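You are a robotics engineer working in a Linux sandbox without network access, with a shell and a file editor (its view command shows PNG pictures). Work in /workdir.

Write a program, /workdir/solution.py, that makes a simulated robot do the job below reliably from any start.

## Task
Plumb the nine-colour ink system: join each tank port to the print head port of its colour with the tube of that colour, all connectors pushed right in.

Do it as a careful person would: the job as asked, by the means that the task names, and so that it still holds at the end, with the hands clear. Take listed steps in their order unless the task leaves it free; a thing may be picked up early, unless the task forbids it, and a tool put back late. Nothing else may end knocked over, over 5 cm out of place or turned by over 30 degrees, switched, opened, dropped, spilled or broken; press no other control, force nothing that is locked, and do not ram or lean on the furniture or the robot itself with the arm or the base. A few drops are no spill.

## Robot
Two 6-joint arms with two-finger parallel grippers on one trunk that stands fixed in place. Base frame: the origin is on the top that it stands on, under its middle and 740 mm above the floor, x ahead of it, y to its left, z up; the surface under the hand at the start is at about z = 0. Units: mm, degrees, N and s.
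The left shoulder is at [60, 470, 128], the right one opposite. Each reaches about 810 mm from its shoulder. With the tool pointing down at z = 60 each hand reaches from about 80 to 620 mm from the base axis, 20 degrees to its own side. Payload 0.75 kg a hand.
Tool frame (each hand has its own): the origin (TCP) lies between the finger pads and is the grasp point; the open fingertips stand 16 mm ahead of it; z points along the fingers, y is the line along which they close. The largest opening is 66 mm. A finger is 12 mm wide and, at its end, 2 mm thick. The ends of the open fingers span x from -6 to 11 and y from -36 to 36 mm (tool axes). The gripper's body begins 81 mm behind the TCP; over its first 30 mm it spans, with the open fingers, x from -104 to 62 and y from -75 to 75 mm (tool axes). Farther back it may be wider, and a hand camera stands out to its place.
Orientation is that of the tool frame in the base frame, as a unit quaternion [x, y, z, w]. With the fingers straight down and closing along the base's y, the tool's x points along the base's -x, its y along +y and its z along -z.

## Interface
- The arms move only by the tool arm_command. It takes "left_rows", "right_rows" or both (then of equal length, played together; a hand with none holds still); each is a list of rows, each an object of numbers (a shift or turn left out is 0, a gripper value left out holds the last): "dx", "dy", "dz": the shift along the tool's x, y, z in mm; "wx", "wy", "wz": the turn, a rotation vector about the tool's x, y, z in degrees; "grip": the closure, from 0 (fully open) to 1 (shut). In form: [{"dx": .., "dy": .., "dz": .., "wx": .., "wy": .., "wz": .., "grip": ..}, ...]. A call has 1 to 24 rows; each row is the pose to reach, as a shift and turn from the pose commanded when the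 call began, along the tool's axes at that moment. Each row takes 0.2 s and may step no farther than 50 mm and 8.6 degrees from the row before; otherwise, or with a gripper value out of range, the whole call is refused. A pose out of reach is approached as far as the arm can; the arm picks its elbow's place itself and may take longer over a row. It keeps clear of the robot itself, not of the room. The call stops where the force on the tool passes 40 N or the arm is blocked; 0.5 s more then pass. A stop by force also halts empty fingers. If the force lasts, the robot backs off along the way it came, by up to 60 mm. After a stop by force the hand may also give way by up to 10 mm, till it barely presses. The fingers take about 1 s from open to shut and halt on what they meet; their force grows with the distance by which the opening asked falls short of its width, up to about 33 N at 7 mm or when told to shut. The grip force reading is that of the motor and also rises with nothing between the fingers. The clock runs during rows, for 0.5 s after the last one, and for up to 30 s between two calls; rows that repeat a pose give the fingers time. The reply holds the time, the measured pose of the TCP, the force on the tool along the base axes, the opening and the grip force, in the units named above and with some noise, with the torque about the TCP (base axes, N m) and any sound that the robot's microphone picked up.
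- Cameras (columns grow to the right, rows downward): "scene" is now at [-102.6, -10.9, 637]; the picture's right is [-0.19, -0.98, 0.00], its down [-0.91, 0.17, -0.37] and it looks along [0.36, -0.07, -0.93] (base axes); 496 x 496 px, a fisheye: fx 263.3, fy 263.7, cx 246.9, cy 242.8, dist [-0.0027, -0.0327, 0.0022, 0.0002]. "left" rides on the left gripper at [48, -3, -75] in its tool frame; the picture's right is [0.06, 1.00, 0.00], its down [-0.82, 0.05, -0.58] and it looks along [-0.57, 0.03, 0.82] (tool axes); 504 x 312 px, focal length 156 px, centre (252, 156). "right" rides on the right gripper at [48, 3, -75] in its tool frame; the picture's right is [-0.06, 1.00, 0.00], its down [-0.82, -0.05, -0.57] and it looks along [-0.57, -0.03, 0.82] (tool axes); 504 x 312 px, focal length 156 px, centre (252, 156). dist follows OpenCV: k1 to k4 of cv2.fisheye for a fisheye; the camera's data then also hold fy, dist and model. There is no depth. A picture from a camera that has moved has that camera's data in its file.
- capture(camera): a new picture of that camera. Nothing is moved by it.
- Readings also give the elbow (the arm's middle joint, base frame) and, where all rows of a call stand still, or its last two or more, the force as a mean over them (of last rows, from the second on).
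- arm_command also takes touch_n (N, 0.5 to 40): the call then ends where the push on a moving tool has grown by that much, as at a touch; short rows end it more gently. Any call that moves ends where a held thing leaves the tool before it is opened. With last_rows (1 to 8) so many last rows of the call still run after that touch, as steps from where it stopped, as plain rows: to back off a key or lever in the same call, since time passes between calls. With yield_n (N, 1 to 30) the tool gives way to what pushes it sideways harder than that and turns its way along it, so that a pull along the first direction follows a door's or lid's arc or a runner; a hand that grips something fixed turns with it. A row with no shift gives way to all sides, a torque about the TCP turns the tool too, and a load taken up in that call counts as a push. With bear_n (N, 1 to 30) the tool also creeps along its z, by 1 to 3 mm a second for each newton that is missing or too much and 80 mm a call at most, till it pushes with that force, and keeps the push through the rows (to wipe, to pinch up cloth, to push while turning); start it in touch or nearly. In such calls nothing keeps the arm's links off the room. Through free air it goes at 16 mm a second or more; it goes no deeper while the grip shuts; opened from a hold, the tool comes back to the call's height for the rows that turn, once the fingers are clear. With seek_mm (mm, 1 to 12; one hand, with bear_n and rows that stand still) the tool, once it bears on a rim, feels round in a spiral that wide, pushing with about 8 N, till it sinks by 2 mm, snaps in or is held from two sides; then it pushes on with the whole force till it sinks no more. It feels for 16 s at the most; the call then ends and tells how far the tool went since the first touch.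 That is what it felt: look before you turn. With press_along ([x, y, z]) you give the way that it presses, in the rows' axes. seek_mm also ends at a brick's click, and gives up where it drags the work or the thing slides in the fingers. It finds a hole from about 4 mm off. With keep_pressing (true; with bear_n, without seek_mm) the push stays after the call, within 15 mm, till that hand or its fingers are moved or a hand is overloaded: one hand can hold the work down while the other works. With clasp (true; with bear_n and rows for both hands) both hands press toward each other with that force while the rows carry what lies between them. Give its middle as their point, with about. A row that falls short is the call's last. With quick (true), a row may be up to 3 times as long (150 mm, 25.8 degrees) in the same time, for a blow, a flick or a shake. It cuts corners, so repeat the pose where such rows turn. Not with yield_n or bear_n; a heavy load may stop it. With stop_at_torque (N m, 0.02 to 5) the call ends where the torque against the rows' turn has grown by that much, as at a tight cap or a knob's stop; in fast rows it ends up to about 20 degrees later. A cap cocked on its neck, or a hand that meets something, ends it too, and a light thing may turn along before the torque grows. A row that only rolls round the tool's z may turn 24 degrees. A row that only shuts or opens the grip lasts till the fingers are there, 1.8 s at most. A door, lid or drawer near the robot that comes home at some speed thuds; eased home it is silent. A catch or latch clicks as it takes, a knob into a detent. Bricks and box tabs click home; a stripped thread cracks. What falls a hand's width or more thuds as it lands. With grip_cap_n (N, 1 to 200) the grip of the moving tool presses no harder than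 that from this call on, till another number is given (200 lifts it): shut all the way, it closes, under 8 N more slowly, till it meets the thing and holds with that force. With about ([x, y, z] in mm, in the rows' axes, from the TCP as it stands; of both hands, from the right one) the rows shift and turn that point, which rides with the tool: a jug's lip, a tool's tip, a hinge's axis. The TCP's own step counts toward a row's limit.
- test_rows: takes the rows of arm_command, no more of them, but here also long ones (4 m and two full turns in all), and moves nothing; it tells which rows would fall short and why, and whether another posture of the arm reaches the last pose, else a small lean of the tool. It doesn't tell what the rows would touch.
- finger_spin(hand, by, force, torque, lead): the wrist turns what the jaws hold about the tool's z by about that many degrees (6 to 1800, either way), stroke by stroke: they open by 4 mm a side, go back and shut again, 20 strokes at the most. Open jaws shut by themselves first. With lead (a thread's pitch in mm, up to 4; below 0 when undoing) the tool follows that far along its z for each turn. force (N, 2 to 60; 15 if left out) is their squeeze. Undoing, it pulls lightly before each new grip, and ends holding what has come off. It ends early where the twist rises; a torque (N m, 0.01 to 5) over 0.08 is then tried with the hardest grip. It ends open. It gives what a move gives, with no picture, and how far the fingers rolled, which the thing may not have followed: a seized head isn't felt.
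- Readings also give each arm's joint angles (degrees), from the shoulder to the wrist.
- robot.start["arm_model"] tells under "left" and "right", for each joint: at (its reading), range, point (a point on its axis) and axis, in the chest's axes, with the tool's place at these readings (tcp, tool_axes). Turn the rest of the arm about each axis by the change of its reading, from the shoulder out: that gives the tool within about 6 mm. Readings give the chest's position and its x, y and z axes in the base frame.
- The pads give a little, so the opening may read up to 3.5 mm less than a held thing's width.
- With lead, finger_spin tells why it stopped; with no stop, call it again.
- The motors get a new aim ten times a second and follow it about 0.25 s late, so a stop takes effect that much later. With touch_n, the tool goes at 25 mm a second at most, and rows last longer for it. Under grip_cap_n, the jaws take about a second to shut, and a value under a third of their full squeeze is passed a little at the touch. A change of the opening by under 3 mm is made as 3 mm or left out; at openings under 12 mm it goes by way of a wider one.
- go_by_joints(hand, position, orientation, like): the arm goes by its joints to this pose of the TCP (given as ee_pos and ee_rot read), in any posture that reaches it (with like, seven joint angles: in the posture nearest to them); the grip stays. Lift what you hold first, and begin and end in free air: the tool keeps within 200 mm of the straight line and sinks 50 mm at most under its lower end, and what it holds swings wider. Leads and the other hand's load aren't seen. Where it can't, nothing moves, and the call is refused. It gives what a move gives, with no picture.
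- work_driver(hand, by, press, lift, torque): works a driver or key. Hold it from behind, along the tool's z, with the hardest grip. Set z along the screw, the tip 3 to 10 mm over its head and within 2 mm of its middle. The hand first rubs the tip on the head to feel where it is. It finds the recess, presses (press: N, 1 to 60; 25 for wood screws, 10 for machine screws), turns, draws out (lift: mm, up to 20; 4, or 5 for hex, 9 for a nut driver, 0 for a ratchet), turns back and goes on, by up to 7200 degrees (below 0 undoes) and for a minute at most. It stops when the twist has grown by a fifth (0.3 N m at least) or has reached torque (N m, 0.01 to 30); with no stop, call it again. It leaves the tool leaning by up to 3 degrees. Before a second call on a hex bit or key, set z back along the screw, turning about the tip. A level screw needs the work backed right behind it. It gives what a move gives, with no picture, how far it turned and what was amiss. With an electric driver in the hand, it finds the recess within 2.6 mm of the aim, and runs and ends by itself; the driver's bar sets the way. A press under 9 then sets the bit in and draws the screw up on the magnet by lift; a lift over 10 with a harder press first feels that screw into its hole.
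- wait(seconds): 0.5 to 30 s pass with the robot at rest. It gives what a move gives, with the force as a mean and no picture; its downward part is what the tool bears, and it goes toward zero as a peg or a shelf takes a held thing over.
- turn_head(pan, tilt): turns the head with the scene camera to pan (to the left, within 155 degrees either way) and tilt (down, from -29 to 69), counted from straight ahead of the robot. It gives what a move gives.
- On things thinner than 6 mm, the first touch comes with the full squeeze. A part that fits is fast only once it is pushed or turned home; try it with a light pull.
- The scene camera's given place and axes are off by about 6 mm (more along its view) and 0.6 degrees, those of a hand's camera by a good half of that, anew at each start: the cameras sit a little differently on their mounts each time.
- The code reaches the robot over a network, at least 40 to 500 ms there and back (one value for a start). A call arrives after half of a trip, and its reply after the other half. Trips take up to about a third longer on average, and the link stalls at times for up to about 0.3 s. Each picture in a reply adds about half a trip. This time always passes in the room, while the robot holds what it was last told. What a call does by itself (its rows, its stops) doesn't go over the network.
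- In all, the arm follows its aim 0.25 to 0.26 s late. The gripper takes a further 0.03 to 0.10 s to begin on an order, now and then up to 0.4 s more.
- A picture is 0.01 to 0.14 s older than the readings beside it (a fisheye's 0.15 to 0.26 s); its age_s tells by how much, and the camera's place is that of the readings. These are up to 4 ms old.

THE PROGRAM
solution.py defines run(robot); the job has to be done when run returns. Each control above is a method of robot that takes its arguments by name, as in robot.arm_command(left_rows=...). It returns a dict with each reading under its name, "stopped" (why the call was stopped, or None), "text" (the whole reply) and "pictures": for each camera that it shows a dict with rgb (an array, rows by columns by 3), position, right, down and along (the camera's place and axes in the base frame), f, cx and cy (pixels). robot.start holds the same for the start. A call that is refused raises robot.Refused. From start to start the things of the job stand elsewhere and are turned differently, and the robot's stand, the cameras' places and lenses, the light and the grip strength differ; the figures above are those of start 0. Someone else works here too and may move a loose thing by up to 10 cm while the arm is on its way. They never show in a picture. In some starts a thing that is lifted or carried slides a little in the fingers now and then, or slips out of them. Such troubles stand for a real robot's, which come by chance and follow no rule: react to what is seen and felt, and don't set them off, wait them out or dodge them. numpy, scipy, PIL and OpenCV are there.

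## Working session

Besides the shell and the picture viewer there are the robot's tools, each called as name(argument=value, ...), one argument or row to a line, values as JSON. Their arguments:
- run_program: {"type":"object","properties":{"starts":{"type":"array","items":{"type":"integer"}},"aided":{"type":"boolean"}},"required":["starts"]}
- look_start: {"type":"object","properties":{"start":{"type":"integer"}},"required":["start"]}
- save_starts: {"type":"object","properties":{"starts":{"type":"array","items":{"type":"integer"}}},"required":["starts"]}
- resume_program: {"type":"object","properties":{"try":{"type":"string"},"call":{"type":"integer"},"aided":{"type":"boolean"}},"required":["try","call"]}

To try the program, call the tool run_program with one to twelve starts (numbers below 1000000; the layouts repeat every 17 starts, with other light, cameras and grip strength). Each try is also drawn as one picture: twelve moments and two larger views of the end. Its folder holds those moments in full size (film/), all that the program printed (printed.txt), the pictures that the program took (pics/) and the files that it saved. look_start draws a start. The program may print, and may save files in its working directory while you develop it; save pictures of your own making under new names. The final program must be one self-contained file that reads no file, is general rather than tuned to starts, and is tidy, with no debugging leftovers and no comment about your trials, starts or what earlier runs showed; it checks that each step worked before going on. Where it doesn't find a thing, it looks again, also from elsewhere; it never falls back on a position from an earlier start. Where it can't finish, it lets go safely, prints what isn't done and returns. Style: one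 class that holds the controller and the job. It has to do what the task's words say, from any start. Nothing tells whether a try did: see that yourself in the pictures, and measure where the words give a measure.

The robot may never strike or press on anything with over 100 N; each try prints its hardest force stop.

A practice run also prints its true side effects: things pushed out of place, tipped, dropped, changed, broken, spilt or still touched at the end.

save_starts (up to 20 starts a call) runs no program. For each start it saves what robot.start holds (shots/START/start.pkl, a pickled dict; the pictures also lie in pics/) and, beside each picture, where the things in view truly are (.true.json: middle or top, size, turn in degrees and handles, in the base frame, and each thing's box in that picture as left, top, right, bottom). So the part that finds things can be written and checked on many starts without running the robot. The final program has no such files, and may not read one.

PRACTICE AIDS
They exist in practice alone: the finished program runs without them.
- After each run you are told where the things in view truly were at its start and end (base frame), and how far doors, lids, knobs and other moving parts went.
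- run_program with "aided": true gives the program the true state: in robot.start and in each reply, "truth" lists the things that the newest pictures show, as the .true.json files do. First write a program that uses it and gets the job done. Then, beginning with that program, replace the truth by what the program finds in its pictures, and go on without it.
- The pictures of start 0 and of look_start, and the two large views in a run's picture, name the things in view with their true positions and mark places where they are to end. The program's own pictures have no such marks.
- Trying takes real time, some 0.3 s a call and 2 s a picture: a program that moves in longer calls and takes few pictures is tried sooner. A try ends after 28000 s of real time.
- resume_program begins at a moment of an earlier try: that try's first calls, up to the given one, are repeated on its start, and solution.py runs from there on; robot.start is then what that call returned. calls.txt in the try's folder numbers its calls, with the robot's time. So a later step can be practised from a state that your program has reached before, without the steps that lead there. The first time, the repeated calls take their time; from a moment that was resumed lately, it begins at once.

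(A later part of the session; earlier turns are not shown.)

```bash
cd /workdir/dev; cat src/20_move.py src/30_panel.py
```

```text
    # ---------------------------------------------------------------- motion

    def lag(self, arm, q, way):
        """How far the command has to lead joints that move in the directions way."""
        place, axes, jacobian = self.chain(arm, q)
        reach = np.linalg.norm((place - 200 * axes[:, 2] - arm.points[0])[:2]) / 400
        weight = np.array([0, -1.2 * reach, -.35, jacobian[2, 3] / 600, jacobian[2, 4] / 600, 0])
        friction = np.array([.13, .55 * reach + .47, .41, .1, .17, .12])
        return np.radians(weight + friction * way)

    @staticmethod
    def between(start, end, step, angle):
        """Poses along the straight way to end, at most step mm and angle degrees apart."""
        shift, spin = end[0] - start[0], turn_of(end[1] @ start[1].T)
        count = int(max(np.linalg.norm(shift) / step, np.degrees(np.linalg.norm(spin)) / angle)) + 1
        return [(start[0] + shift * t, turn(spin * t) @ start[1])
                for t in np.arange(1, count + 1) / count]

    @staticmethod
    def rows(arm, poses, grip=None):
        """Nominal poses as shifts and turns from the pose that was commanded last."""
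        place, axes = arm.aim
        rows = []
        for pose in poses:
            values = np.r_[axes.T @ (pose[0] - place), np.degrees(turn_of(axes.T @ pose[1]))]
            rows.append(dict(zip(('dx', 'dy', 'dz', 'wx', 'wy', 'wz'), values.tolist())))
            if grip is not None:
                rows[-1]['grip'] = float(np.clip(1 - grip / 65.5, 0, 1))
        return rows

    def command(self, arm, poses, grip=None):
        try:
            reply = self.robot.arm_command(**{arm.name + '_rows': self.rows(arm, poses, grip)})
        except self.robot.Refused as refusal:
            arm.plan, arm.anchored = arm.q, False
            raise Setback('a move was refused') from refusal
        self.take_readings(arm, reply)
        self.listen(arm, reply)
        arm.aim = poses[-1]
        arm.anchored &= 'out of reach' not in reply['text']
        if reply['stopped']:
            for each in self.arms:  # a stop resets the command of both
                self.take_readings(each, reply)
                each.plan, each.way, each.anchored = each.q, np.zeros(6), False
                each.aim = self.chain(each, each.q + self.lag(each, each.q, each.way))[:2]
            if arm.held and 'left the tool' in reply['text']:
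                raise Setback('it slipped out of the fingers')
        return reply

    def play(self, arm, aims, grip=None, hold=2):
        """Commands a series of joint angles, and holds the last so that the arm settles."""
        poses = [arm.aim]
        for aim in aims:
            poses += self.between(poses[-1], self.chain(arm, aim)[:2], 49, 8.4)
        poses += poses[-1:] * hold
        for first in range(1, len(poses), 24):
            reply = self.command(arm, poses[first:first + 24], grip)
            if reply['stopped']:
                break
        return reply

    def move(self, arm, *poses, grip=None, hold=2):
        """Moves the tool through true poses, leading each joint by its friction and weight."""
        q, way, pose, aims = arm.plan, arm.way, self.true_chain(arm, arm.plan)[:2], []
        for goal in poses:
            for pose in self.between(pose, (goal[0] + arm.trim, goal[1]), 38, 7.2):
                target, miss = self.solve(arm, pose, q)
                if miss > 60:
                    raise Setback('a pose is out of reach')
                way = np.where(np.abs(target - q) > np.radians(.02), np.sign(target - q), way)
                q = target
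                aims.append(q + self.lag(arm, q, way))
        arm.plan, arm.way = q, way
        return self.play(arm, aims, grip, hold)

    def glide(self, arm, *poses, gain=.6, grip=None):
        """A step of a straight approach. What it misses by is returned, and made up for next time."""
        self.move(arm, *poses, grip=grip)
        miss = poses[-1][0] - self.tool(arm)[0]
        arm.trim = np.clip(arm.trim + gain * miss, -4, 4)
        return miss

    def travel(self, arm, pose, *further, grip=None):
        """Goes to a pose by a way that passes high over the tubes."""
        arm.trim = np.zeros(3)
        high = lambda end: raised(end, max(0, 95 - end[0][2]))
        if not arm.anchored:
            if self.tool(arm)[0][2] < 85:
                self.move(arm, high(self.tool(arm)))
            self.anchor(arm, arm.q)
        route = [high(self.true_chain(arm, arm.plan)[:2]), high(pose)]
        if any(map(self.hits_panel, self.between(*route, 20, 10)[:-1])):
            route[1:1] = [(place - [50, 0, 0], axes) for place, axes in route]
        goal = self.solve(arm, pose, arm.neutral)[0]
        if abs((goal - arm.plan) @ [-1, 0, 0, 0, 0, 1]) > 2.6:  # the short way round may end at the wrist's stop
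            half = len(route) // 2
            route.insert(half, ((route[half - 1][0] + route[half][0]) / 2,
                                self.chain(arm, (goal + arm.plan) / 2)[1]))
        if self.move(arm, *route, pose, *further, grip=grip)['stopped']:
            raise Setback('the hand met something on its way')

    def anchor(self, arm, q):
        """Commands joint angles outright, since after a stop the last command is only roughly known."""
        pose, like = self.chain(arm, q + self.lag(arm, q, np.zeros(6)))[:2], np.zeros(7)
        like[arm.joints] = np.degrees(q)
        with suppress(self.robot.Refused):
            reply = self.robot.go_by_joints(hand=arm.name, position=pose[0].tolist(), like=like.tolist(),
                                            orientation=Rotation.from_matrix(pose[1]).as_quat().tolist())
            self.take_readings(arm, reply)
            self.listen(arm, reply)
            arm.aim, arm.plan, arm.way, arm.anchored = pose, arm.q, np.zeros(6), not reply['stopped']

    def push(self, arm, pose, force):
        """Holds the tool at a pose and winds up the soft joints so that it exerts a force."""
        arm.plan = self.solve(arm, pose, arm.plan)[0]
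        windup = force @ self.chain(arm, arm.plan)[2][:3] / STIFFNESS
        return self.play(arm, [arm.plan + self.lag(arm, arm.plan, arm.way) + windup], hold=3)

    def relax(self, arm):
        """Lets the arm rest where it is, pressing on nothing."""
        arm.plan, arm.way = arm.q, np.zeros(6)
        self.play(arm, [arm.q + self.lag(arm, arm.q, arm.way)], hold=0)

    def set_grip(self, arm, width):
        if self.command(arm, [arm.aim], width)['stopped']:  # a stop halts the fingers, too
            self.command(arm, [arm.aim], width)

    # ---------------------------------------------------------------- panels and calibration

    def look(self, arm=None):
        """A new picture from an arm's camera, or from the head."""
        name = arm.name if arm else 'scene'
        reply = self.robot.capture(camera=name)
        self.listen(arm or self.left, reply)
        picture = reply['pictures'][name]
        given = (np.array(picture['position']),
                 np.array([picture['right'], picture['down'], picture['along']]).T)
        if arm:
            axes = given[1] @ arm.given_mount[1].T
            arm.q = self.solve(arm, (given[0] - axes @ arm.given_mount[0], axes), arm.q, self.chain)[0]
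        return SimpleNamespace(
            image=picture['rgb'].astype(np.float32), arm=arm, q=arm and arm.q, width=arm and arm.width,
            pose=self.camera(arm, arm.q) if arm else given, fisheye=picture.get('dist'),
            focus=np.array([picture['f'], picture.get('fy', picture['f'])], np.float32),
            centre=np.array([picture['cx'], picture['cy']], np.float32))

    def find_panels(self, view):
        """Finds the tanks' and the print head's row of ports, and the order of their colours."""
        xs, ys = np.arange(150, 750, 2.), np.arange(-550, 700, 2.)
        x, y = np.meshgrid(xs, ys, indexing='ij')
        level = lambda z: sample(view.image, project(view, np.dstack([x, y, 0 * x + z])))
        balance = TABLE / np.median(level(0)[:150, 175:500].reshape(-1, 3), 0)
        like = lambda image, colour, spread: np.exp(
            -((chroma(image) - chroma(np.array(colour))) ** 2).sum(-1) / spread ** 2)
        floor, foot, ports, roof = (level(z) * balance for z in (0, 19, 43, 66))
        floor, roof = np.roll(floor, 4, 0), np.roll(roof, -5, 0)
        shade = np.clip(1.5 * (1 - roof.mean(-1) / (foot.mean(-1) + .05)), 0, 1)
        frame = like(foot, (1, 1, 1), .05) + like(floor, TABLE, .03) + shade * like(roof, (1, 1, 1), .08)
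        pale = np.log(cv2.blur(ports, (1, 9)).min(-1) + .05)
        ports = cv2.blur(ports, (7, 9))
        tone = ports.mean(-1) / (cv2.blur(foot, (5, 3)).mean(-1) + .02)
        inks = np.dstack([like(ports, RGB[0], .1) * np.exp(-((tone - .25) / .25) ** 2),
                          like(ports, RGB[1], .035) * np.exp(-((tone - .8) / .3) ** 2),
                          *(like(ports, colour, .15) for colour in RGB[2:])]).astype(np.float32)
        unclaimed, panels = np.ones(x.shape), []
        inner = lambda image, by: image[40 + by[0]:by[0] - 40, 90 + by[1]:by[1] - 90]
        for pitch in (38, 30):
            found = []
            for yaw in range(-24, 25, 2):
                steps = np.outer(4.5 - np.arange(19) / 2, yawed(yaw)[:2, 1]) * pitch / 2
                steps = np.rint(steps).astype(int)
                score = np.max([inner(inks, step) for step in steps[1::2]], 0).sum(-1)
                for before, step, after in zip(steps[::2], steps[1::2], steps[2::2]):
                    gaps = np.minimum(inner(pale, before), inner(pale, after)) - inner(pale, step)
                    score = score + inner(frame, step) / 2 + 2 * np.clip(gaps, -.3, .3)
                score *= inner(unclaimed, (0, 0))
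                i, j = np.unravel_index(score.argmax(), score.shape)
                found.append((score[i, j], xs[i + 40], ys[j + 90], yaw))
            score, *place, yaw = max(found)
            unclaimed[np.hypot(x - place[0], y - place[1]) < 250] = 0
            spots = np.array([[[0, (4 - i) * pitch + u, 43 + v] for u in (-5, 0, 5) for v in (-6, 0, 6)]
                              for i in range(9)]) @ yawed(yaw).T + [*place, 0]
            seen = sample(view.image, project(view, spots)).mean(1) * balance
            tones = np.log(seen.mean(1) / seen.mean())[:, None] - np.log(RGB.mean(1) / RGB.mean())
            cost = ((chroma(seen)[:, None] - chroma(RGB)) ** 2).sum(-1) + .01 * tones ** 2
            panels.append(SimpleNamespace(pitch=pitch, guess=np.array([*place, yaw]),
                                          score=score, order=linear_sum_assignment(cost)[1].tolist()))
        return panels

    @staticmethod
    def panel_pose(arm, errors=None):
        """Middle of the foot of the arm's panel; its x points into the ports."""
        x, y, yaw = arm.panel.guess + (arm.errors if errors is None else errors)[17:20]
        return np.array([x, y, 0]), yawed(yaw)

    def port(self, arm, ink):
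        place, axes = self.panel_pose(arm)
        across = (4 - arm.panel.order.index(ink)) * arm.panel.pitch
        return place + axes @ [0, across, PORT_HEIGHT], axes

    def camera_at_panel(self, arm, q, errors=None):
        (place, axes), (origin, frame) = self.camera(arm, q, errors), self.panel_pose(arm, errors)
        return frame.T @ (place - origin), frame.T @ axes

    @staticmethod
    def patch_edges(panel, slots):
        """For places in a panel's row: points on the edges of the colour patch, and their normals."""
        points = np.r_[grid([0], [-13, 13], np.linspace(30, 61, 6)),
                       grid([0], np.linspace(-9.5, 9.5, 4), [27, 64.2])]
        normals = np.r_[grid([0], [-1, 1], [0] * 6), grid([0], [0] * 4, [-1, 1])]
        points = points + np.outer(4 - slots, [0, panel.pitch, 0])[:, None]
        return np.float32(np.broadcast_arrays(points, normals))

    @staticmethod
    def in_picture(view, points, pose, margin):
        """Whether points lie before the camera and at most margin pixels outside its picture."""
        half = np.array(view.image.shape[1::-1]) / 2
        inside = (np.abs(project(view, points, pose) - half) < half + margin).all(-1)
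        return inside & ((points - pose[0]) @ pose[1][:, 2] > 30)

    def fit_panel(self, view, spread):
        """Camera pose in the panel's frame from the patch edges, searched within spread."""
        place, axes = start = self.camera_at_panel(view.arm, view.q)
        pivot = place + 100 * axes[:, 2]
        points, normals = self.patch_edges(view.arm.panel, np.arange(9)).reshape(2, -1, 3)
        contrast = np.repeat(CONTRAST[view.arm.panel.order], len(points) // 9, 0).astype(np.float32)
        keep = self.in_picture(view, points, start, 40) & (np.linalg.norm(points - place, axis=1) < 330)
        points, normals, contrast = points[keep], normals[keep], contrast[keep]
        if len(points) < 20:
            return None

        def shifted(change):
            spin = Rotation.from_rotvec(np.radians(change[..., 3:])).as_matrix()
            return spin @ (place - pivot) + pivot + change[..., :3], spin @ axes

        logs = np.log(cv2.GaussianBlur(view.image, (0, 0), .7) + 6)
        change, scatter = np.zeros(6), np.diag(spread ** 2)
        for depth in (5, 5, 4, 4, 3, 3, 2.5, 2, 2, 1.5, 1.5):
            trials = self.random.multivariate_normal(change, scatter, 600)
            places, frames = shifted(trials)
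            poses = places[:, None].astype(np.float32), frames.astype(np.float32)
            outer, inner = (sample(logs, project(view, points + offset * normals, poses))
                            for offset in (min(depth, 2), -depth))
            score = np.exp(-mismatch(outer - inner, contrast)).sum(1) - ((trials / spread) ** 2).sum(1) / 2
            best = trials[np.argsort(-score)[:30]]
            change, scatter = best.mean(0), np.cov(best.T) * 1.4 + .03 * np.eye(6)
        across = np.linspace(-2, 2, 17)[:, None]
        for _ in range(4):
            pose = shifted(change)
            cuts = sample(view.image, project(view, points[:, None] + across * normals[:, None], pose))
            inner, outer = cuts[:, :3].mean(1), cuts[:, -3:].mean(1)
            rise = (outer - inner) / (((outer - inner) ** 2).sum(-1, keepdims=True) + 1e-6)
            offset = 2.125 - ((cuts - inner[:, None]) * rise[:, None]).sum((1, 2)) / 4
            pixels = project(view, points, pose)
            good = ((mismatch(np.log((outer + 6) / (inner + 6)), contrast) < 1.3) & (np.abs(offset) < 1.3)
                    & self.in_picture(view, points, pose, -4))
            if good.sum() < 12:
                return None
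            seen = project(view, points + offset[:, None] * normals, pose)[good]
            along = (project(view, points + np.cross(normals, [1, 0, 0]), pose) - pixels)[good]
            normal = along[:, ::-1] * [1, -1] / np.linalg.norm(along, axis=1, keepdims=True)
            gaps = lambda trial: ((project(view, points[good], shifted(trial)) - seen) * normal).sum(1)
            gap = gaps(change)
            slopes = np.array([gaps(change + nudge) - gap for nudge in .01 * np.eye(6)]) / .01
            weighted = slopes / (1 + (gap / .5) ** 2) / .4 ** 2
            information = weighted @ slopes.T
            change = change - np.linalg.solve(information + np.diag(spread ** -2),
                                              weighted @ gap + change / spread ** 2)
        doubt = np.linalg.inv(information + 1e-4 * np.eye(6)) + np.diag([.3] * 3 + [.1] * 3) ** 2
        return SimpleNamespace(q=view.q, pose=shifted(change), pivot=pivot + change[:3], change=change,
                               weight=np.linalg.cholesky(np.linalg.inv(doubt)).T, support=good.sum())

    def sight_panel(self, view, label, spread, tries=1):
        """Adds a view of the panel to the arm's calibration, in place of one of the same label."""
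        arm = view.arm
        fits = [self.fit_panel(view, np.repeat(spread, 3).astype(float)) for _ in range(tries)]
        fit = max(filter(None, fits), key=lambda fit: fit.support, default=None)
        if fit is None or fit.support < 25:
            return False
        arm.sightings[label] = fit

        def misfit(errors):
            terms = [errors / ARM_SPREAD]
            for seen in arm.sightings.values():
                place, axes = self.camera_at_panel(arm, seen.q, errors)
                spin = axes @ seen.pose[1].T
                shift = place + spin @ (seen.pivot - seen.pose[0]) - seen.pivot
                term = seen.weight @ np.r_[shift, np.degrees(turn_of(spin))]
                terms.append(term / (1 + term @ term / 100) ** .25)
            return np.concatenate(terms)

        arm.errors = least_squares(misfit, arm.errors, x_scale=ARM_SPREAD, method='lm', max_nfev=90).x
        view.pose = self.camera(arm, view.q)
        return True

    def fit_fingertips(self, arm, views):
        """Corrects the camera's place on the hand by the outline of the open fingertips."""
        bright = np.sort([view.image.mean(-1) for view in views], 0)[-2]
        bright = np.log(cv2.GaussianBlur(bright, (0, 0), .8) + 10)
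        points, normals = [], []
        for start, end in zip(FINGERTIP, FINGERTIP[1:]):
            normal = (end - start)[::-1] * [1, -1] / np.linalg.norm(end - start)
            for side in (-1, 1):
                points += [[*((start + (end - start) * t) * [1, side]), 16] for t in np.linspace(.1, .9, 8)]
                normals += [[*(normal * [1, side]), 0]] * 8
        place, axes = arm.mount
        for span in (9, 4, 1.5, .6):
            steps = np.linspace(-span, span, 15)
            places = place + np.stack(np.meshgrid(steps, steps, steps), -1).reshape(-1, 1, 3)
            depth = max(.7, span / 4) * np.array(normals)
            outer, inner = (sample(bright, project(views[0], points + side * depth, (places, axes)))
                            for side in (1, -1))
            place = places[(outer - inner).sum((1, 2)).argmax(), 0]
        arm.mount = place, axes

    def confirm_row(self, arm, views):
        """Reads the ports' colours afresh from close by, also for a row that lies one port farther
        to either side. Takes the best reading, and tells whether it is the one that was assumed."""
        panel, fits, weights = arm.panel, 0, 1
        points, normals = self.patch_edges(panel, np.arange(-1, 10))
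        for view in views:
            pose = self.camera_at_panel(arm, view.q)
            logs = np.log(cv2.GaussianBlur(view.image, (0, 0), .7) + 6)
            outer, inner = (project(view, points + offset * normals, pose) for offset in (2, -2.5))
            weight = self.in_picture(view, points, pose, -4) * ((outer - inner) ** 2).sum(-1)
            step = sample(logs, outer) - sample(logs, inner)
            fits += (np.exp(-mismatch(step[:, :, None], CONTRAST) / 2) * weight[..., None]).sum(1)
            weights += weight.sum(1, keepdims=True)
        readings = []
        for shift in (-1, 0, 1):
            row = (fits / weights)[1 - shift:10 - shift]
            slots, inks = linear_sum_assignment(-row)
            readings.append((row[slots, inks].sum(), shift, inks.tolist()))
        self.note('row', [(round(float(r[0]), 2), ''.join(map(str, r[2]))) for r in readings])
        _, shift, order = max(readings)
        confirmed, panel.order = shift == 0 and order == panel.order, order
        panel.guess[:2] += shift * panel.pitch * self.panel_pose(arm)[1][:2, 1]
        return confirmed

    def calibrate(self, arm):
        """Learns the arm's errors from views of its panel in different postures."""
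        side, end = arm.side, 4 * arm.panel.pitch
        self.anchor(arm, self.solve(arm, (self.tool(arm)[0], posture(0, 0)), arm.q)[0])
        arm.neutral = arm.q
        for _ in range(3):
            views, arm.errors, arm.sightings = [], np.zeros(len(ARM_SPREAD)), {}
            arm.mount = arm.given_mount
            for back, across, height, yaw, tilt, lean in (
                    (170, -40, 130, 0, 22, 0), (110, -70, 90, 0, 20, 0), (90, 0, 80, 0, 20, 20),
                    (100, -20, 80, -35, 20, 10), (90, -30, 80, 40, 20, 0), (110, -50, 75, 80, 20, 10),
                    (65, -end, 65, 0, 22, 0), (65, end, 65, 0, 22, 20), (130, 40, 110, 0, 5, 10)):
                origin, frame = self.panel_pose(arm)
                self.move(arm, (origin + frame @ [-back, -side * across, height],
                                frame @ posture(side * yaw, tilt, -side * lean)), grip=66)
                views.append(self.look(arm))
                spread, tries = ((3, 1.5), 1) if arm.sightings else ((10, 3.5), 4)
                self.sight_panel(views[-1], len(views), spread, tries)
                if len(views) == 6 and len(arm.sightings) < 4:
                    raise Setback('the panel is not where it seemed')
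            if self.confirm_row(arm, views):
                self.fit_fingertips(arm, views)
                self.sight_panel(views[-1], len(views), (3, 1.5))
                return
        raise Setback('the colours of the ports cannot be read')
```

```bash
cd /workdir/dev; cat src/40_find.py
```

```text
    # ---------------------------------------------------------------- finding connectors

    def search(self, score, spread, rounds=7):
        """The change near zero that scores best, found by ever narrower random trials."""
        change, scatter = np.zeros(len(spread)), np.diag(np.square(spread))
        for _ in range(rounds):
            trials = self.random.multivariate_normal(change, scatter, 500)
            best = trials[np.argsort(-score(trials))[:30]]
            change, scatter = best.mean(0), np.cov(best.T) * 1.5 + 1e-4 * np.diag(np.square(spread))
        return change

    @staticmethod
    def clear_of_fingers(view):
        """Mask of the pixels of a hand's picture that look past its fingers."""
        rows, columns = np.indices(view.image.shape[:2])
        place, axes = view.arm.mount
        rays = np.dstack([(np.dstack([columns, rows]) - view.centre) / view.focus, rows * 0 + 1]) @ axes.T
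        x, y, _ = np.moveaxis(place + rays * (16 - place[2]) / np.maximum(rays[..., 2:], .01), 2, 0)
        beside = np.abs(y) - view.width / 2
        clear = (x > 11.5 - .32 * beside) | (beside < -1.5)
        clear[[0, -1]] = clear[:, [0, -1]] = False
        return clear

    def classify(self, view):
        """Adds to a view how much each pixel looks like each ink, like a white pin, and like
        anything but bare table."""
        clear = self.clear_of_fingers(view)
        pixels = project(view, grid(np.arange(100, 460, 4.), np.arange(-280, 520, 4.), [0]).reshape(90, -1, 3))
        seen = sample(view.image, pixels)[sample(clear.astype(np.float32), pixels)[..., 0] > .9]
        if len(seen) < 100:
            seen = view.image[clear]
        image = view.image / (np.median(seen[seen.mean(1) >= .5 * np.percentile(seen.mean(1), 80)], 0) + 1e-3)
        tint = chroma(image + .03)
        u, v = tint[..., 0] - tint[..., 2], (tint[..., 1] - 1 / 3) * 1.55
        hue, strength = np.degrees(np.arctan2(v, u)), np.hypot(u, v)
        near = lambda centre, spread: np.exp(-(wrapped(hue - centre) / spread) ** 2)
        window = lambda size: int(size * view.focus[0] / view.pose[0][2]) | 1
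        light = image.mean(-1)
        levels = np.clip(light * 120, 1, 255).astype(np.uint8)
        tone, gleam = (light / (cv2.medianBlur(levels, size) / 120) for size in (41, window(20)))
        levels = np.clip(u * clear * 1000 + 70.5, 0, 200).astype(np.uint8)
        warmth = u - (cv2.medianBlur(levels, window(55)) / 1000 - .07)
        warm = ramp(warmth, .02, .05) * ramp(strength, .16, .11) * ramp(np.abs(v), .05, .025)
        view.inks = (clear[..., None] * np.dstack([
            np.maximum(ramp(tone, .55, .4) * ramp(strength, .2, .14), warm * ramp(tone, 1.05, .8)),
            warm * ramp(tone, .2, .4),
            near(186, 22) * ramp(strength, .05, .15), near(143, 22) * ramp(strength, .05, .14),
            near(-29, 12) * ramp(strength, .18, .3),
            near(-36, 16) * ramp(strength, .05, .11) * ramp(strength, .36, .28),
            near(13, 13) * ramp(strength, .1, .2), near(-9, 11) * ramp(strength, .12, .22),
            near(84, 30) * ramp(strength, .05, .13), warm * ramp(np.maximum(tone, gleam), 1.05, 1.3)])).astype(np.float32)
        tinted = cv2.GaussianBlur(np.dstack([u, v]), (0, 0), .8)
        tinted = np.maximum(ramp(np.linalg.norm(tinted, axis=-1), .07, .13), ramp(tinted[..., 0], .035, .06))
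        view.light = light
        view.taken = np.where(clear, np.maximum(tinted, ramp(tone, .35, .25)), .1).astype(np.float32)
        return view

    @staticmethod
    def on_table(view, image, poses, points, height=RADIUS):
        """Values of an image at points (along, across) of things that lie at poses (x, y, yaw)."""
        poses = np.atleast_2d(poses)
        spots = (poses[:, :2] @ [1, 1j])[:, None] + np.exp(1j * np.radians(poses[:, 2:])) * (points @ [1, 1j])
        return sample(image, project(view, np.dstack([spots.real, spots.imag, height + 0 * spots.real])))

    def may_lie_at(self, view, ink, spots):
        """Whether the loose end that a view's arm has to plug in may lie at spots on the table."""
        arm, x, y = view.arm, spots[..., 0], spots[..., 1]
        other = self.other(arm)
        free = (x > 40) & (x < 560) & (y > -360) & (y < 660)
        free &= (y - 120) * arm.side > (-200 if ink in other.plugged else -20)
        free &= np.hypot(x - arm.points[0][0], y - arm.points[0][1]) > 80
        for server in self.arms:
            origin, frame = self.panel_pose(server)
            local = (spots - origin) @ frame
            free &= (local[..., 0] < -5) | (np.abs(local[..., 1]) > 4.5 * server.panel.pitch + 25)
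        if ink in other.plugged:
            place, axes = self.port(other, ink)
            sight = place - 13 * axes[:, 0] - view.pose[0]
            behind = view.pose[0] + sight * (RADIUS - view.pose[0][2]) / sight[2]
            free &= np.linalg.norm(spots - behind, axis=-1) > 32
            free &= np.linalg.norm(spots - place, axis=-1) < TUBE + 30
        return free

    def doubt(self, view, ink, pose, shade_known):
        """What speaks against a connector of an ink at a pose: another colour or shade, too thin or
        too wide a body, no white pin, no tube behind it, or a place where it cannot be."""
        at = lambda image, points, height=RADIUS: self.on_table(view, image, pose, points, height)[0]
        body = grid(np.linspace(-15, 4, 8), np.linspace(-4.5, 4.5, 7))
        inks = at(view.inks, body)
        share, foreign = inks[:, ink].mean(), inks[:, 2:9].max(1)
        fan = np.outer(np.exp(1j * np.radians(np.arange(-40, 41, 5))), np.arange(10, 47, 6)).ravel() * -1 - 18
        tube = at(view.inks[..., ink], np.c_[fan.real, fan.imag], 4).reshape(-1, 7).mean(1).max()
        pinless = ramp(at(view.inks[..., -1], grid([10.5, 13.5, 16.5], [0]), 9).mean(), .25, .05)
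        doubt = (2 * max(0, inks[:, 2:9].mean(0).max() - share) + .2 * pinless
                 + (not self.may_lie_at(view, ink, lying(*pose).place)))
        if ink not in SHADES:
            return doubt + .4 * ramp(tube, .25, .05)
        flanks = grid([-12, 12], np.linspace(-16, 4, 6))[:, ::-1]
        wide = at(view.inks[..., ink], flanks).reshape(2, -1).mean(1).max()
        facets = at(view.light, body)[foreign <= max(.3, np.median(foreign))]
        shade = np.percentile(facets, 25) / np.median(at(view.light, flanks))
        self.why = (share, foreign.mean(), tube, pinless, wide, shade)
        return (doubt + (not shade_known) * ramp(shade, *SHADES[ink]) + .1 * pinless + .3 * ramp(tube, .25, .05)
                + .4 * ramp(share + foreign.mean(), .7, .4) + .4 * ramp(wide, .3, .8))

    def find_connector(self, view, ink, around, radius, seen=None):
        """The likeliest loose connector of an ink within radius of a spot, with a score that is
        about 1.4 where its body, pin and tube all show. It is expected to lie as seen before, if it was."""
        lengthwise, pin = np.linspace(-16, 5, 6), grid([10.5, 13.5, 16.5], [0])
        body, tube = grid(lengthwise, [-4.5, 0, 4.5]), grid([-23, -28, -34, -40], [0])
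        parts = ((body, 1, 0, RADIUS), (tube, .3, 0, RADIUS), (pin, .3, 1, 9),
                 (grid(lengthwise, [-9.5, 9.5]), -.6, 0, RADIUS), (grid([12, 15], [-5.5, 5.5]), -.3, 0, RADIUS),
                 (grid([-23, -26], [-5.5, 5.5]), -.3, 0, RADIUS), (grid([24, 29, 34], [0]), -.3, 0, RADIUS))
        points = np.concatenate([part[0] for part in parts])
        heights = np.concatenate([np.full(len(part[0]), part[3]) for part in parts])
        weights = np.concatenate([np.tile(np.eye(2)[layer] * weight / len(spots), (len(spots), 1))
                                  for spots, weight, layer, _ in parts])
        maps = cv2.GaussianBlur(view.inks[..., [ink, -1]], (0, 0), .6)
        score = lambda poses: (self.on_table(view, maps, poses, points, heights) * weights).sum((1, 2))
        astray = lambda poses: 0 if seen is None else (
            .45 * (np.abs(wrapped(poses[..., 2] - seen.yaw)) > 40)
            + .4 * ramp(np.abs((poses[..., :2] - seen.place[:2]) @ seen.aside[:2]), 7, 16))
        steps = np.arange(-radius, radius + 1, 2.)
        spots = (grid(steps, steps, [0]) + [*around[:2], RADIUS]).reshape(len(steps), -1, 3)
        plan = sample(maps, project(view, spots))[..., 0]
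        blobs = cv2.GaussianBlur(plan, (0, 0), 2.2) - .7 * cv2.GaussianBlur(plan, (0, 0), 6)
        blobs *= self.may_lie_at(view, ink, spots) & (blobs == cv2.dilate(blobs, np.ones((9, 9))))
        poses = []
        for peak in np.argsort(-blobs, None)[:25]:
            if blobs.flat[peak] > .05:
                trials = grid([-4, 0, 4], [-4, 0, 4], np.arange(-180., 180, 8))
                ahead = np.exp(1j * np.radians(trials[:, 2])) * 5.5
                trials[:, :2] += spots.reshape(-1, 3)[peak, :2] + np.c_[ahead.real, ahead.imag]
                poses.append(trials[(score(trials) - astray(trials)).argmax()])
        found = []
        for pose in sorted(poses, key=lambda pose: -score(pose)[0])[:5]:
            pose = pose + self.search(lambda trials: score(pose + trials), [2, 2, 6], 4)
            found.append(lying(*pose))
            found[-1].score = score(pose)[0] - astray(pose) - self.doubt(view, ink, pose, seen and seen.score > CLEAR)
            found[-1].why = (score(pose)[0], *getattr(self, 'why', []))
        return max(found, key=lambda connector: connector.score, default=None)

    def trace_tube(self, view, ink, connector):
        """Poses (x, y, yaw) every 8 mm back along a connector's tube, and how well it shows at each."""
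        shows = lambda poses: self.on_table(view, colour, poses, grid([0, 4], [0]), 4).mean((1, 2))
        colour = cv2.GaussianBlur(view.inks[..., ink], (0, 0), .8)
        start = connector.place - 18 * connector.ahead
        paths, merit, bends = np.array([[[*start[:2], connector.yaw]]]), np.zeros(1), np.arange(-18, 19, 4.5)
        for _ in range(25):
            bend = np.tile(bends, len(paths))
            paths, merit = np.repeat(paths, len(bends), 0), np.repeat(merit, len(bends))
            yaw = np.radians(paths[:, -1, 2] + bend)
            ends = paths[:, -1] + np.c_[-8 * np.cos(yaw), -8 * np.sin(yaw), bend]
            merit = merit + shows(ends) - (bend / 28) ** 2
            best = np.argsort(-merit)[:400]
            paths, merit = np.concatenate([paths, ends[:, None]], 1)[best], merit[best]
        return paths[0, 1:], shows(paths[0, 1:])

    def look_down(self, arm, spot, height=200):
        """Takes a picture from above a spot, or as near to it as the arm gets."""
        home = np.array([280, 100 + 300 * arm.side, height])
        for share in np.linspace(0, 1, 11):
            pose = (1 - share) * np.r_[spot[:2], height] + share * home, posture(0, 0)
            if self.reaches(arm, pose):
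                break
        self.travel(arm, pose, grip=OPENING)
        return self.classify(self.look(arm))

    def survey(self, arm):
        """Notes where the connectors on the arm's side lie, or are most likely to."""
        arm.known = {ink: lying(300, 100 + 290 * arm.side, 90 * arm.side) for ink in range(9)}
        for x in (400, 270, 140):
            spot = np.array([x, 100 + 290 * arm.side])
            view = self.look_down(arm, spot)
            for ink in range(9):
                seen = self.find_connector(view, ink, spot, 220)
                if seen and seen.score > max(FAINT, arm.known[ink].score):
                    arm.known[ink] = seen
        for ink in range(9):
            if arm.known[ink].score < CLEAR:
                with suppress(Setback):
                    self.locate(arm, ink)

    def crossing(self, view, connector):
        """How clearly something shows on both sides of a connector, as a tube across it does."""
        things = np.maximum(view.taken, view.inks[..., :2].max(-1))
        flanks = grid(np.arange(-36, 23, 2), [-17, -15, -13, -11, 11, 13, 15, 17])
        seen = self.on_table(view, things, [*connector.place[:2], connector.yaw], flanks)
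        return seen.reshape(-1, 2, 4).max(0).mean(1).min()

    def locate(self, arm, ink):
        """Looks for a connector where it was seen last, and then all over the arm's side."""
        spots = [(x, 100 + across * arm.side) for across in (320, 170, 450, 40) for x in (430, 300, 170)]
        last, best = arm.known[ink].place, None
        for spot in [last] + spots:
            view = self.look_down(arm, spot)
            seen = self.find_connector(view, ink, spot, 200)
            if seen and seen.score < CLEAR:
                seen.score -= .15 * ramp(np.linalg.norm(seen.place - last), 60, 250)
            if seen and seen.score > (best.score if best else FAINT):
                best = seen
                best.covered = self.crossing(view, best) + self.overhead(ink, best) / 2 > .6
            if best and best.score > CLEAR:
                break
        if best is None:
            raise Setback('its connector is not to be seen')
        if best.score > arm.known[ink].score or best.score > CLEAR:
            arm.known[ink] = best
        return best
```

```bash
cd /workdir/dev; cat src/50_grasp.py; cat t46.py
```

```text
    # ---------------------------------------------------------------- grasping

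    def hits_panel(self, pose):
        """Whether the hand would touch a panel, what stands behind it or what is plugged into it."""
        corners = np.r_[grid([-104, -20, 62], [-75, 0, 75], [-81, -111]), grid([-12, 12], [-38, 38], [-45]),
                        grid([-12, 18], [-22, 22], [-20]), grid([-1, 10], [-13, 13], [16])]
        for server, height in zip(self.arms, (135, 85)):
            origin, frame = self.panel_pose(server)
            x, y, z = ((corners @ pose[1].T + pose[0] - origin) @ frame).T
            hits = (np.abs(y) < 4.5 * server.panel.pitch + 25) & ((x > -3) & (z < 72) | (x > 8) & (z < height + 6))
            for ink in server.plugged:
                across = (self.port(server, ink)[0] - origin) @ frame[:, 1]
                hits |= (np.abs(y - across) < 28) & (x > -42) & (z < 58)
            if hits.any():
                return True
        return False

    @staticmethod
    def seat(lean=0):
        """The pose in the tool's frame of a connector that is taken with a fingertip on the table."""
        lie, lean = posture(0, TILT).T, np.radians(abs(lean))
        depth = (RADIUS - 8 * np.sin(lean)) / np.cos(lean)
        return [9.2, 0, 16] + lie @ [9.5, 0, depth], lie

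    def grasp_at(self, thing, swing, lean):
        """The tool's pose around a thing on the table. The swing is by how far it faces another way."""
        axes = posture(thing.yaw + swing, TILT, lean)
        middle, lie = self.seat(lean)
        return thing.place - 5 * thing.ahead - axes @ (middle - 5 * lie[:, 0]), axes

    def can_grasp(self, arm, thing, grasp):
        pose = self.grasp_at(thing, *grasp)
        return (not self.hits_panel(pose) and self.reaches(arm, pose) and self.reaches(arm, raised(pose, 40))
                and self.clears_robot(arm, pose))

    def plan_grasp(self, arm, connector):
        """The straightest swing and lean with which a connector can be taken from behind, if any."""
        grasps = grid([0, -8, 8, -16, 16, -24, 24], np.arange(-24, 25, 6))
        grasps = grasps[np.abs(grasps).sum(1).argsort(kind='stable')].tolist()
        return next((grasp for grasp in grasps if self.can_grasp(arm, connector, grasp)), None)

    def sidesteps(self, view, connector, lean):
        """Pairs of how much lies under the fingers and how far a connector is pushed aside, best first."""
        across = np.arange(-30, 31.)
        taken = self.on_table(view, view.taken, [*connector.place[:2], connector.yaw],
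                              grid(np.arange(-12, 5, 2), across), 3).reshape(-1, len(across)).mean(0)
        taken[(np.abs(across) < 9) | (across * lean > 0) & (abs(lean) > 10)] = 0
        return sorted((taken[np.abs(across - step) < 14].sum() + abs(step) / 8, step)
                      for step in (0, -8, 8, -14, 14))

    def close_on(self, arm, thing, grasp, steps=(0,)):
        """Goes down around a thing till a finger is on the table, and closes on it. It is first
        pushed aside by one of the steps, and by the next if a finger comes down on something."""
        place, axes = self.grasp_at(thing, *grasp)
        slant = posture(thing.yaw + grasp[0], 0, grasp[1])[:, 2]
        table = np.median(arm.table[-3:] or [1.5])
        opening = SNUG + abs((grasp[0] + 90) % 180 - 90) / 4
        stand = (opening - 12) / 2 * abs(np.sin(np.radians(grasp[1])))  # a leaning hand sinks as it closes
        above = lambda height, step=0: (
            place + UP * table + slant / slant[2] * (height + stand) + step * thing.aside, axes)
        self.glide(arm, above(32), above(22), gain=1, grip=opening)
        self.glide(arm, above(9))
        before = 0
        for step in steps:
            if step != before:
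                self.move(arm, above(7.5, before), above(7.5, step))
            before = step
            for below in (2.5, 5, 7.5):
                self.move(arm, above(-below, step))
                excess = self.tool(arm)[0][2] - place[2] - table - stand
                if excess > 1.3 - below:
                    break
            self.note('down', step, '%.1f' % (table + excess))
            if excess < 2.8:
                arm.table.append(table + excess)
                break
        if grasp[1]:
            self.push(arm, self.tool(arm), -4 * UP)
        else:
            self.relax(arm)
        self.set_grip(arm, 0)
        self.note('closed', 'table %.1f' % (table + excess), '%.1f' % (self.tool(arm)[0][2] - place[2]), arm.width, arm.squeeze)
        arm.held = SimpleNamespace(ink=None, sure=abs(excess) < 2.8, lifted=above(32, step))

    def hold(self, arm, ink, lean=0):
        """Starts a record of how a connector sits in the fingers. The heights at which they have
        met the table tell how much farther from the camera they are than they seem."""
        middle, lie = self.seat(lean)
        arm.held.ink, arm.held.change = ink, np.zeros(5)
        arm.held.seat = middle - lie[:, 2] * np.median(arm.table[:3] or [1.5]), lie

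    @staticmethod
    def check_hold(arm):
        if not (10 < arm.width < 14.5 and arm.squeeze > 12):
            raise Setback('its connector is not in the fingers')

    def hover(self, arm, ink, connector):
        """Takes a close look from the pose above a connector. Returns the view, and the connector
        if it shows well enough."""
        for _ in range(2):
            grasp = self.plan_grasp(arm, connector)
            if grasp is None:
                break
            self.travel(arm, raised(self.grasp_at(connector, *grasp), 40), grip=OPENING)
            view, before = self.classify(self.look(arm)), connector
            connector = self.find_connector(view, ink, before.place, 30, before)
            if connector is None or connector.score < (FAINT if before.score > CLEAR else CLEAR):
                break
            if abs(wrapped(connector.yaw - before.yaw)) < 40:
                return view, connector
        return None, None

    def take_connector(self, arm, ink, connector, fussy):
        """Takes up a connector, or returns False if it is out of reach or, when fussy, hemmed in."""
        if fussy and connector.covered:
            self.note('covered')
            return False
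        view, connector = self.hover(arm, ink, connector)
        grasp = connector and self.plan_grasp(arm, connector)
        if grasp is None:
            return False
        shifted = lambda step: lying(*(connector.place + step * connector.aside)[:2], connector.yaw)
        steps = [(crowd, step) for crowd, step in self.sidesteps(view, connector, grasp[1])
                 if not self.hits_panel(self.grasp_at(shifted(step), *grasp))]
        self.note('steps', np.array(steps[:2]).ravel())
        if fussy and (steps[0][0] > 3 or np.abs(grasp).sum() >= 40):
            return False
        self.close_on(arm, connector, grasp, [step for _, step in steps[:2]])
        self.check_hold(arm)
        self.hold(arm, ink, grasp[1])
        self.move(arm, arm.held.lifted, raised(arm.held.lifted, 45))
        self.check_hold(arm)
        return True

    def slack(self, arm, ink, thing):
        """How much of a tube is to spare between a thing and the tube's other end, if that is fixed."""
        other = self.other(arm)
        return TUBE - np.linalg.norm(thing.place - self.port(other, ink)[0]) * (ink in other.plugged)

    def free_spots(self, arm, ink):
        """Places at which a connector can be laid down and taken straight, bare and near ones first."""
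        view = arm.overview
        poses = grid(np.arange(240., 401, 20), 100 + arm.side * np.arange(80, 361, 20), [70 * arm.side])
        room = grid(np.arange(-40, 25, 4), np.arange(-28, 29, 4))
        spots = [lying(*pose) for pose in poses]
        cost = (15 * self.on_table(view, view.taken, poses, room, 3).mean((1, 2))
                + [self.overhead(ink, spot) for spot in spots] + (poses[:, 0] < 270) / 2
                + np.linalg.norm(poses[:, :2] - arm.known[ink].place[:2], axis=1) / 150)
        return (spots[i] for i in cost.argsort()
                if self.slack(arm, ink, spots[i]) > 50 and self.can_grasp(arm, spots[i], [0, 0]))

    def plan_shift(self, arm, ink, connector):
        """Where and how to take a connector's tube, and where to lay that piece and the connector."""
        spots = list(islice(self.free_spots(arm, ink), 20))
        view = self.look_down(arm, connector.place - 50 * connector.ahead)
        path, shows = self.trace_tube(view, ink, connector)
        lengths = 26 + 8 * np.arange(len(path))
        flanks = grid(np.arange(-14, 5, 3), [-12, -9, -6, 6, 9, 12])
        cost = lengths / 100 + 8 * self.on_table(view, view.taken, path, flanks, 3).mean((1, 2)) - shows
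        sure = (lengths > 40) & (shows > .35) & (shows.cumsum() > (lengths - 70) / 20)
        for i in cost.argsort():
            piece = lying(*path[i])
            for grasp in ([0, 0], [180, 0], [0, -15 * arm.side]):
                if not (sure[i] and self.can_grasp(arm, piece, grasp)):
                    continue
                roll = lambda thing: self.solve(arm, self.grasp_at(thing, *grasp), arm.neutral)[0][5]
                for spot in spots:
                    goal = lying(*(spot.place - lengths[i] * spot.ahead)[:2], spot.yaw)
                    if (self.slack(arm, ink, goal) > lengths[i] + 45 and abs(roll(goal) - roll(piece)) < 2.6
                            and self.can_grasp(arm, goal, grasp)):
                        self.note('shift', lengths[i], path[i], grasp, '%.1f' % cost[i], spot.place[:2])
                        return piece, grasp, goal, spot
        return None

    def lay_down(self, arm, goal, grasp):
        """Lowers what the hand holds backwards onto the table, so that it comes to lie straight."""
        place, axes = raised(self.grasp_at(goal, *grasp), np.median(arm.table[-3:] or [1.5]))
        self.travel(arm, (place + 40 * goal.ahead + 60 * UP, axes), (place + 3 * UP, axes))

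    def shift_by_tube(self, arm, ink, connector):
        """Carries a connector by its tube to a bare spot where the hand can get at it."""
        plan = self.plan_shift(arm, ink, connector)
        if plan is None:
            return
        piece, grasp, goal, spot = plan
        self.travel(arm, raised(self.grasp_at(piece, *grasp), 40), grip=OPENING)
        view = self.classify(self.look(arm))
        colour = cv2.GaussianBlur(view.inks[..., ink], (0, 0), 2)
        poses = grid(np.arange(-14, 14.1, .5), np.arange(-15, 16, 3))
        poses = np.c_[piece.place[:2] + np.outer(poses[:, 0], piece.aside[:2]), piece.yaw + poses[:, 1]]
        shows = self.on_table(view, colour, poses, grid(np.arange(-20, 12, 3), [0]), 3).mean((1, 2))
        self.note('tube', poses[shows.argmax()], '%.2f' % shows.max())
        if shows.max() < .3:
            raise Setback('its tube is not where it was')
        self.close_on(arm, lying(*poses[shows.argmax()]), grasp)
        if not 1.5 < arm.width < 7:
            raise Setback('the fingers missed its tube')
        self.lay_down(arm, goal, grasp)
        arm.known[ink] = spot
        self.let_go(arm)

    def fetch(self, arm, ink):
        """Takes up the arm's end of a tube, after laying it better if need be."""
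        passed_over, fussy = None, True
        for _ in range(7):
            connector = self.locate(arm, ink)
            if passed_over and np.linalg.norm(connector.place - passed_over.place) < 15:
                self.shift_by_tube(arm, ink, connector)
                passed_over, fussy = None, False
            elif self.take_connector(arm, ink, connector, fussy):
                return
            else:
                passed_over = connector
        raise Setback('the hand cannot get at its connector')

    def let_go(self, arm):
        """Lays a connector that the hand carries on a bare spot, opens, and lifts the empty hand."""
        held, arm.held = arm.held, None
        if held and held.ink is not None and arm.width > 1.5 and arm.squeeze > 3:
            with suppress(Setback):
                spot = next(self.free_spots(arm, held.ink), arm.known[held.ink])
                self.lay_down(arm, spot, self.plan_grasp(arm, spot) or [0, 0])
                arm.known[held.ink] = spot
        with suppress(Setback):
            self.set_grip(arm, SNUG + 1)
            pose = self.tool(arm)
            self.move(arm, raised(pose, max(0, 95 - pose[0][2])))
from vw import *
from multiprocessing import Pool
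H=pickle.load(open('hover.pkl','rb'))
REAR,FRONT,END,RB,RP,TH,PW,PP=-17,6.5,17.5,6.1,2.1,.45,2,.6
class P(InkPlumber):
    def __init__(s): s.random=np.random.default_rng(0)
    def fit_pitch(self, view, ink, connector):
        corner = np.int32(project(view, connector.place)) - 45
        inks = cv2.getRectSubPix(np.dstack([view.inks[..., ink], view.inks[..., [1, -1]].max(-1), np.delete(view.inks[...,2:9], ink-2, -1).max(-1) if ink>1 else view.inks[...,2:9].max(-1)]), (91, 91), (corner + 45.).tolist())
        hidden = np.maximum(inks[..., 2], cv2.getRectSubPix(1 - self.clear_of_fingers(view).astype(np.float32), (91, 91), (corner + 45.).tolist()))
        gains = np.float32([0 * hidden, PW * (inks[..., 1] - TH * (1 - hidden)), inks[..., 0] - TH * (1 - hidden)])
        angles = np.arange(8) * np.pi / 4 + np.pi / 8
        rod = lambda radius, *ends: np.concatenate([np.c_[0 * angles + end, radius * np.cos(angles), radius * np.sin(angles)] for end in ends])
        points = np.r_[rod(RP, FRONT, END), rod(RB, REAR, FRONT)]
        def outlines(changes):
            turns = Rotation.from_euler('ZY', changes[:, 2:] * [1, -1] + [connector.yaw, 0], degrees=True).as_matrix()
            spots = points @ turns.transpose(0, 2, 1)
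            spots += np.c_[changes[:, :2] @ [connector.ahead[:2], connector.aside[:2]] + connector.place[:2], .8 - spots[..., 2].min(1)][:, None]
            return np.int32(16 * (project(view, spots) - corner))
        def score(changes):
            merit = -PP * np.abs(changes[:, 3])
            for i, pixels in enumerate(outlines(changes)):
                labels = np.zeros(hidden.shape, np.uint8)
                for label, part in enumerate((pixels[:16], pixels[16:]), 1):
                    cv2.fillConvexPoly(labels, cv2.convexHull(part), label, shift=4)
                merit[i] += gains[1][labels == 1].sum() + gains[2][labels == 2].sum()
            return merit
        c = self.search(score, [5, 1.5, 4, 15], 6)
        o = outlines(c[None])[0]
        self.dbg = np.dstack([gains[2] + .5, gains[2] + .5, gains[1] / PW + .5]), [cv2.convexHull(o[:16]), cv2.convexHull(o[16:])], corner
        return c
def one(i):
    v=SimpleNamespace(**H[i]); v.image=cv2.imdecode(v.image,1).astype(np.float32); p=P(); p.classify(v)
    p.may_lie_at=lambda view,ink,spots: np.ones(spots.shape[:-1],bool)
    b=v.before; b=lying(*b.place[:2],b.yaw); b.score=1.2
    c=p.find_connector(v,v.ink,b.place,30,b)
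    if c is None: return None
    f=p.fit_pitch(v,v.ink,c); g,h,corner=p.dbg
    im=cv2.getRectSubPix(v.image,(91,91),(corner+45.).tolist()); im=bgr(255*(im/np.percentile(im,99.8)).clip(0,1)**.7); out=[]
    for k in (im,bgr(g*255)):
        k=cv2.resize(k,None,fx=2,fy=2,interpolation=cv2.INTER_CUBIC)
        cv2.polylines(k,[x*2+8 for x in h],True,(0,255,0),1,cv2.LINE_AA,4); out.append(k[::-1,::-1][:,62:-62])
    if v.nimg is not None:
        n=cv2.imdecode(v.nimg,1)[109:200,237:267].astype(np.float32); n=bgr(255*(n/np.percentile(n,99.8)).clip(0,1)**.7); out.append(cv2.resize(n,None,fx=2,fy=2,interpolation=cv2.INTER_CUBIC)[::-1,::-1])
    else: out.append(out[0][:,:1].repeat(60,1)*0)
    old=v.found[-1][1]
    return f,c.score,np.hstack(out),(c.place-old.place)@c.ahead
if __name__=='__main__':
    with Pool(2) as p: R=p.map(one,range(len(H)),8)
    pickle.dump(R,open('hover_fit.pkl','wb'))
    N=[i for i,r in enumerate(R) if r and H[i]['next'] and (np.abs(H[i]['next'].change)<[6,2,1,4,4]).all()]
    np.set_printoptions(precision=2)
    for dull in (0,1):
        X=np.array([np.r_[R[i][0],R[i][3],H[i]['next'].change[[0,3]]] for i in N if (H[i]['ink']<2)==dull]); print(len(X)); print(np.percentile(X,[1,5,25,50,75,95,99],0)); print(np.corrcoef(X[:,3],X[:,6])[0,1],np.corrcoef(X[:,0]+X[:,4],X[:,5])[0,1],np.corrcoef(X[:,4],X[:,5])[0,1])
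    S=[i for i,r in enumerate(R) if r and (abs(r[0][3])>7 or (H[i]['next'] and abs(H[i]['next'].change[3])>5))]; print(len(S))
    for k in range(2): sheet([R[i][2] for i in S[k*48:k*48+48]] or [R[0][2]],'/workdir/pics/%s.png'%'ab'[k],8,1,['%s:%d %+d %.1f'%(H[i]['run'].split('start')[1],H[i]['n'],R[i][0][3],R[i][1]) for i in S[k*48:k*48+48]] or [''])
```

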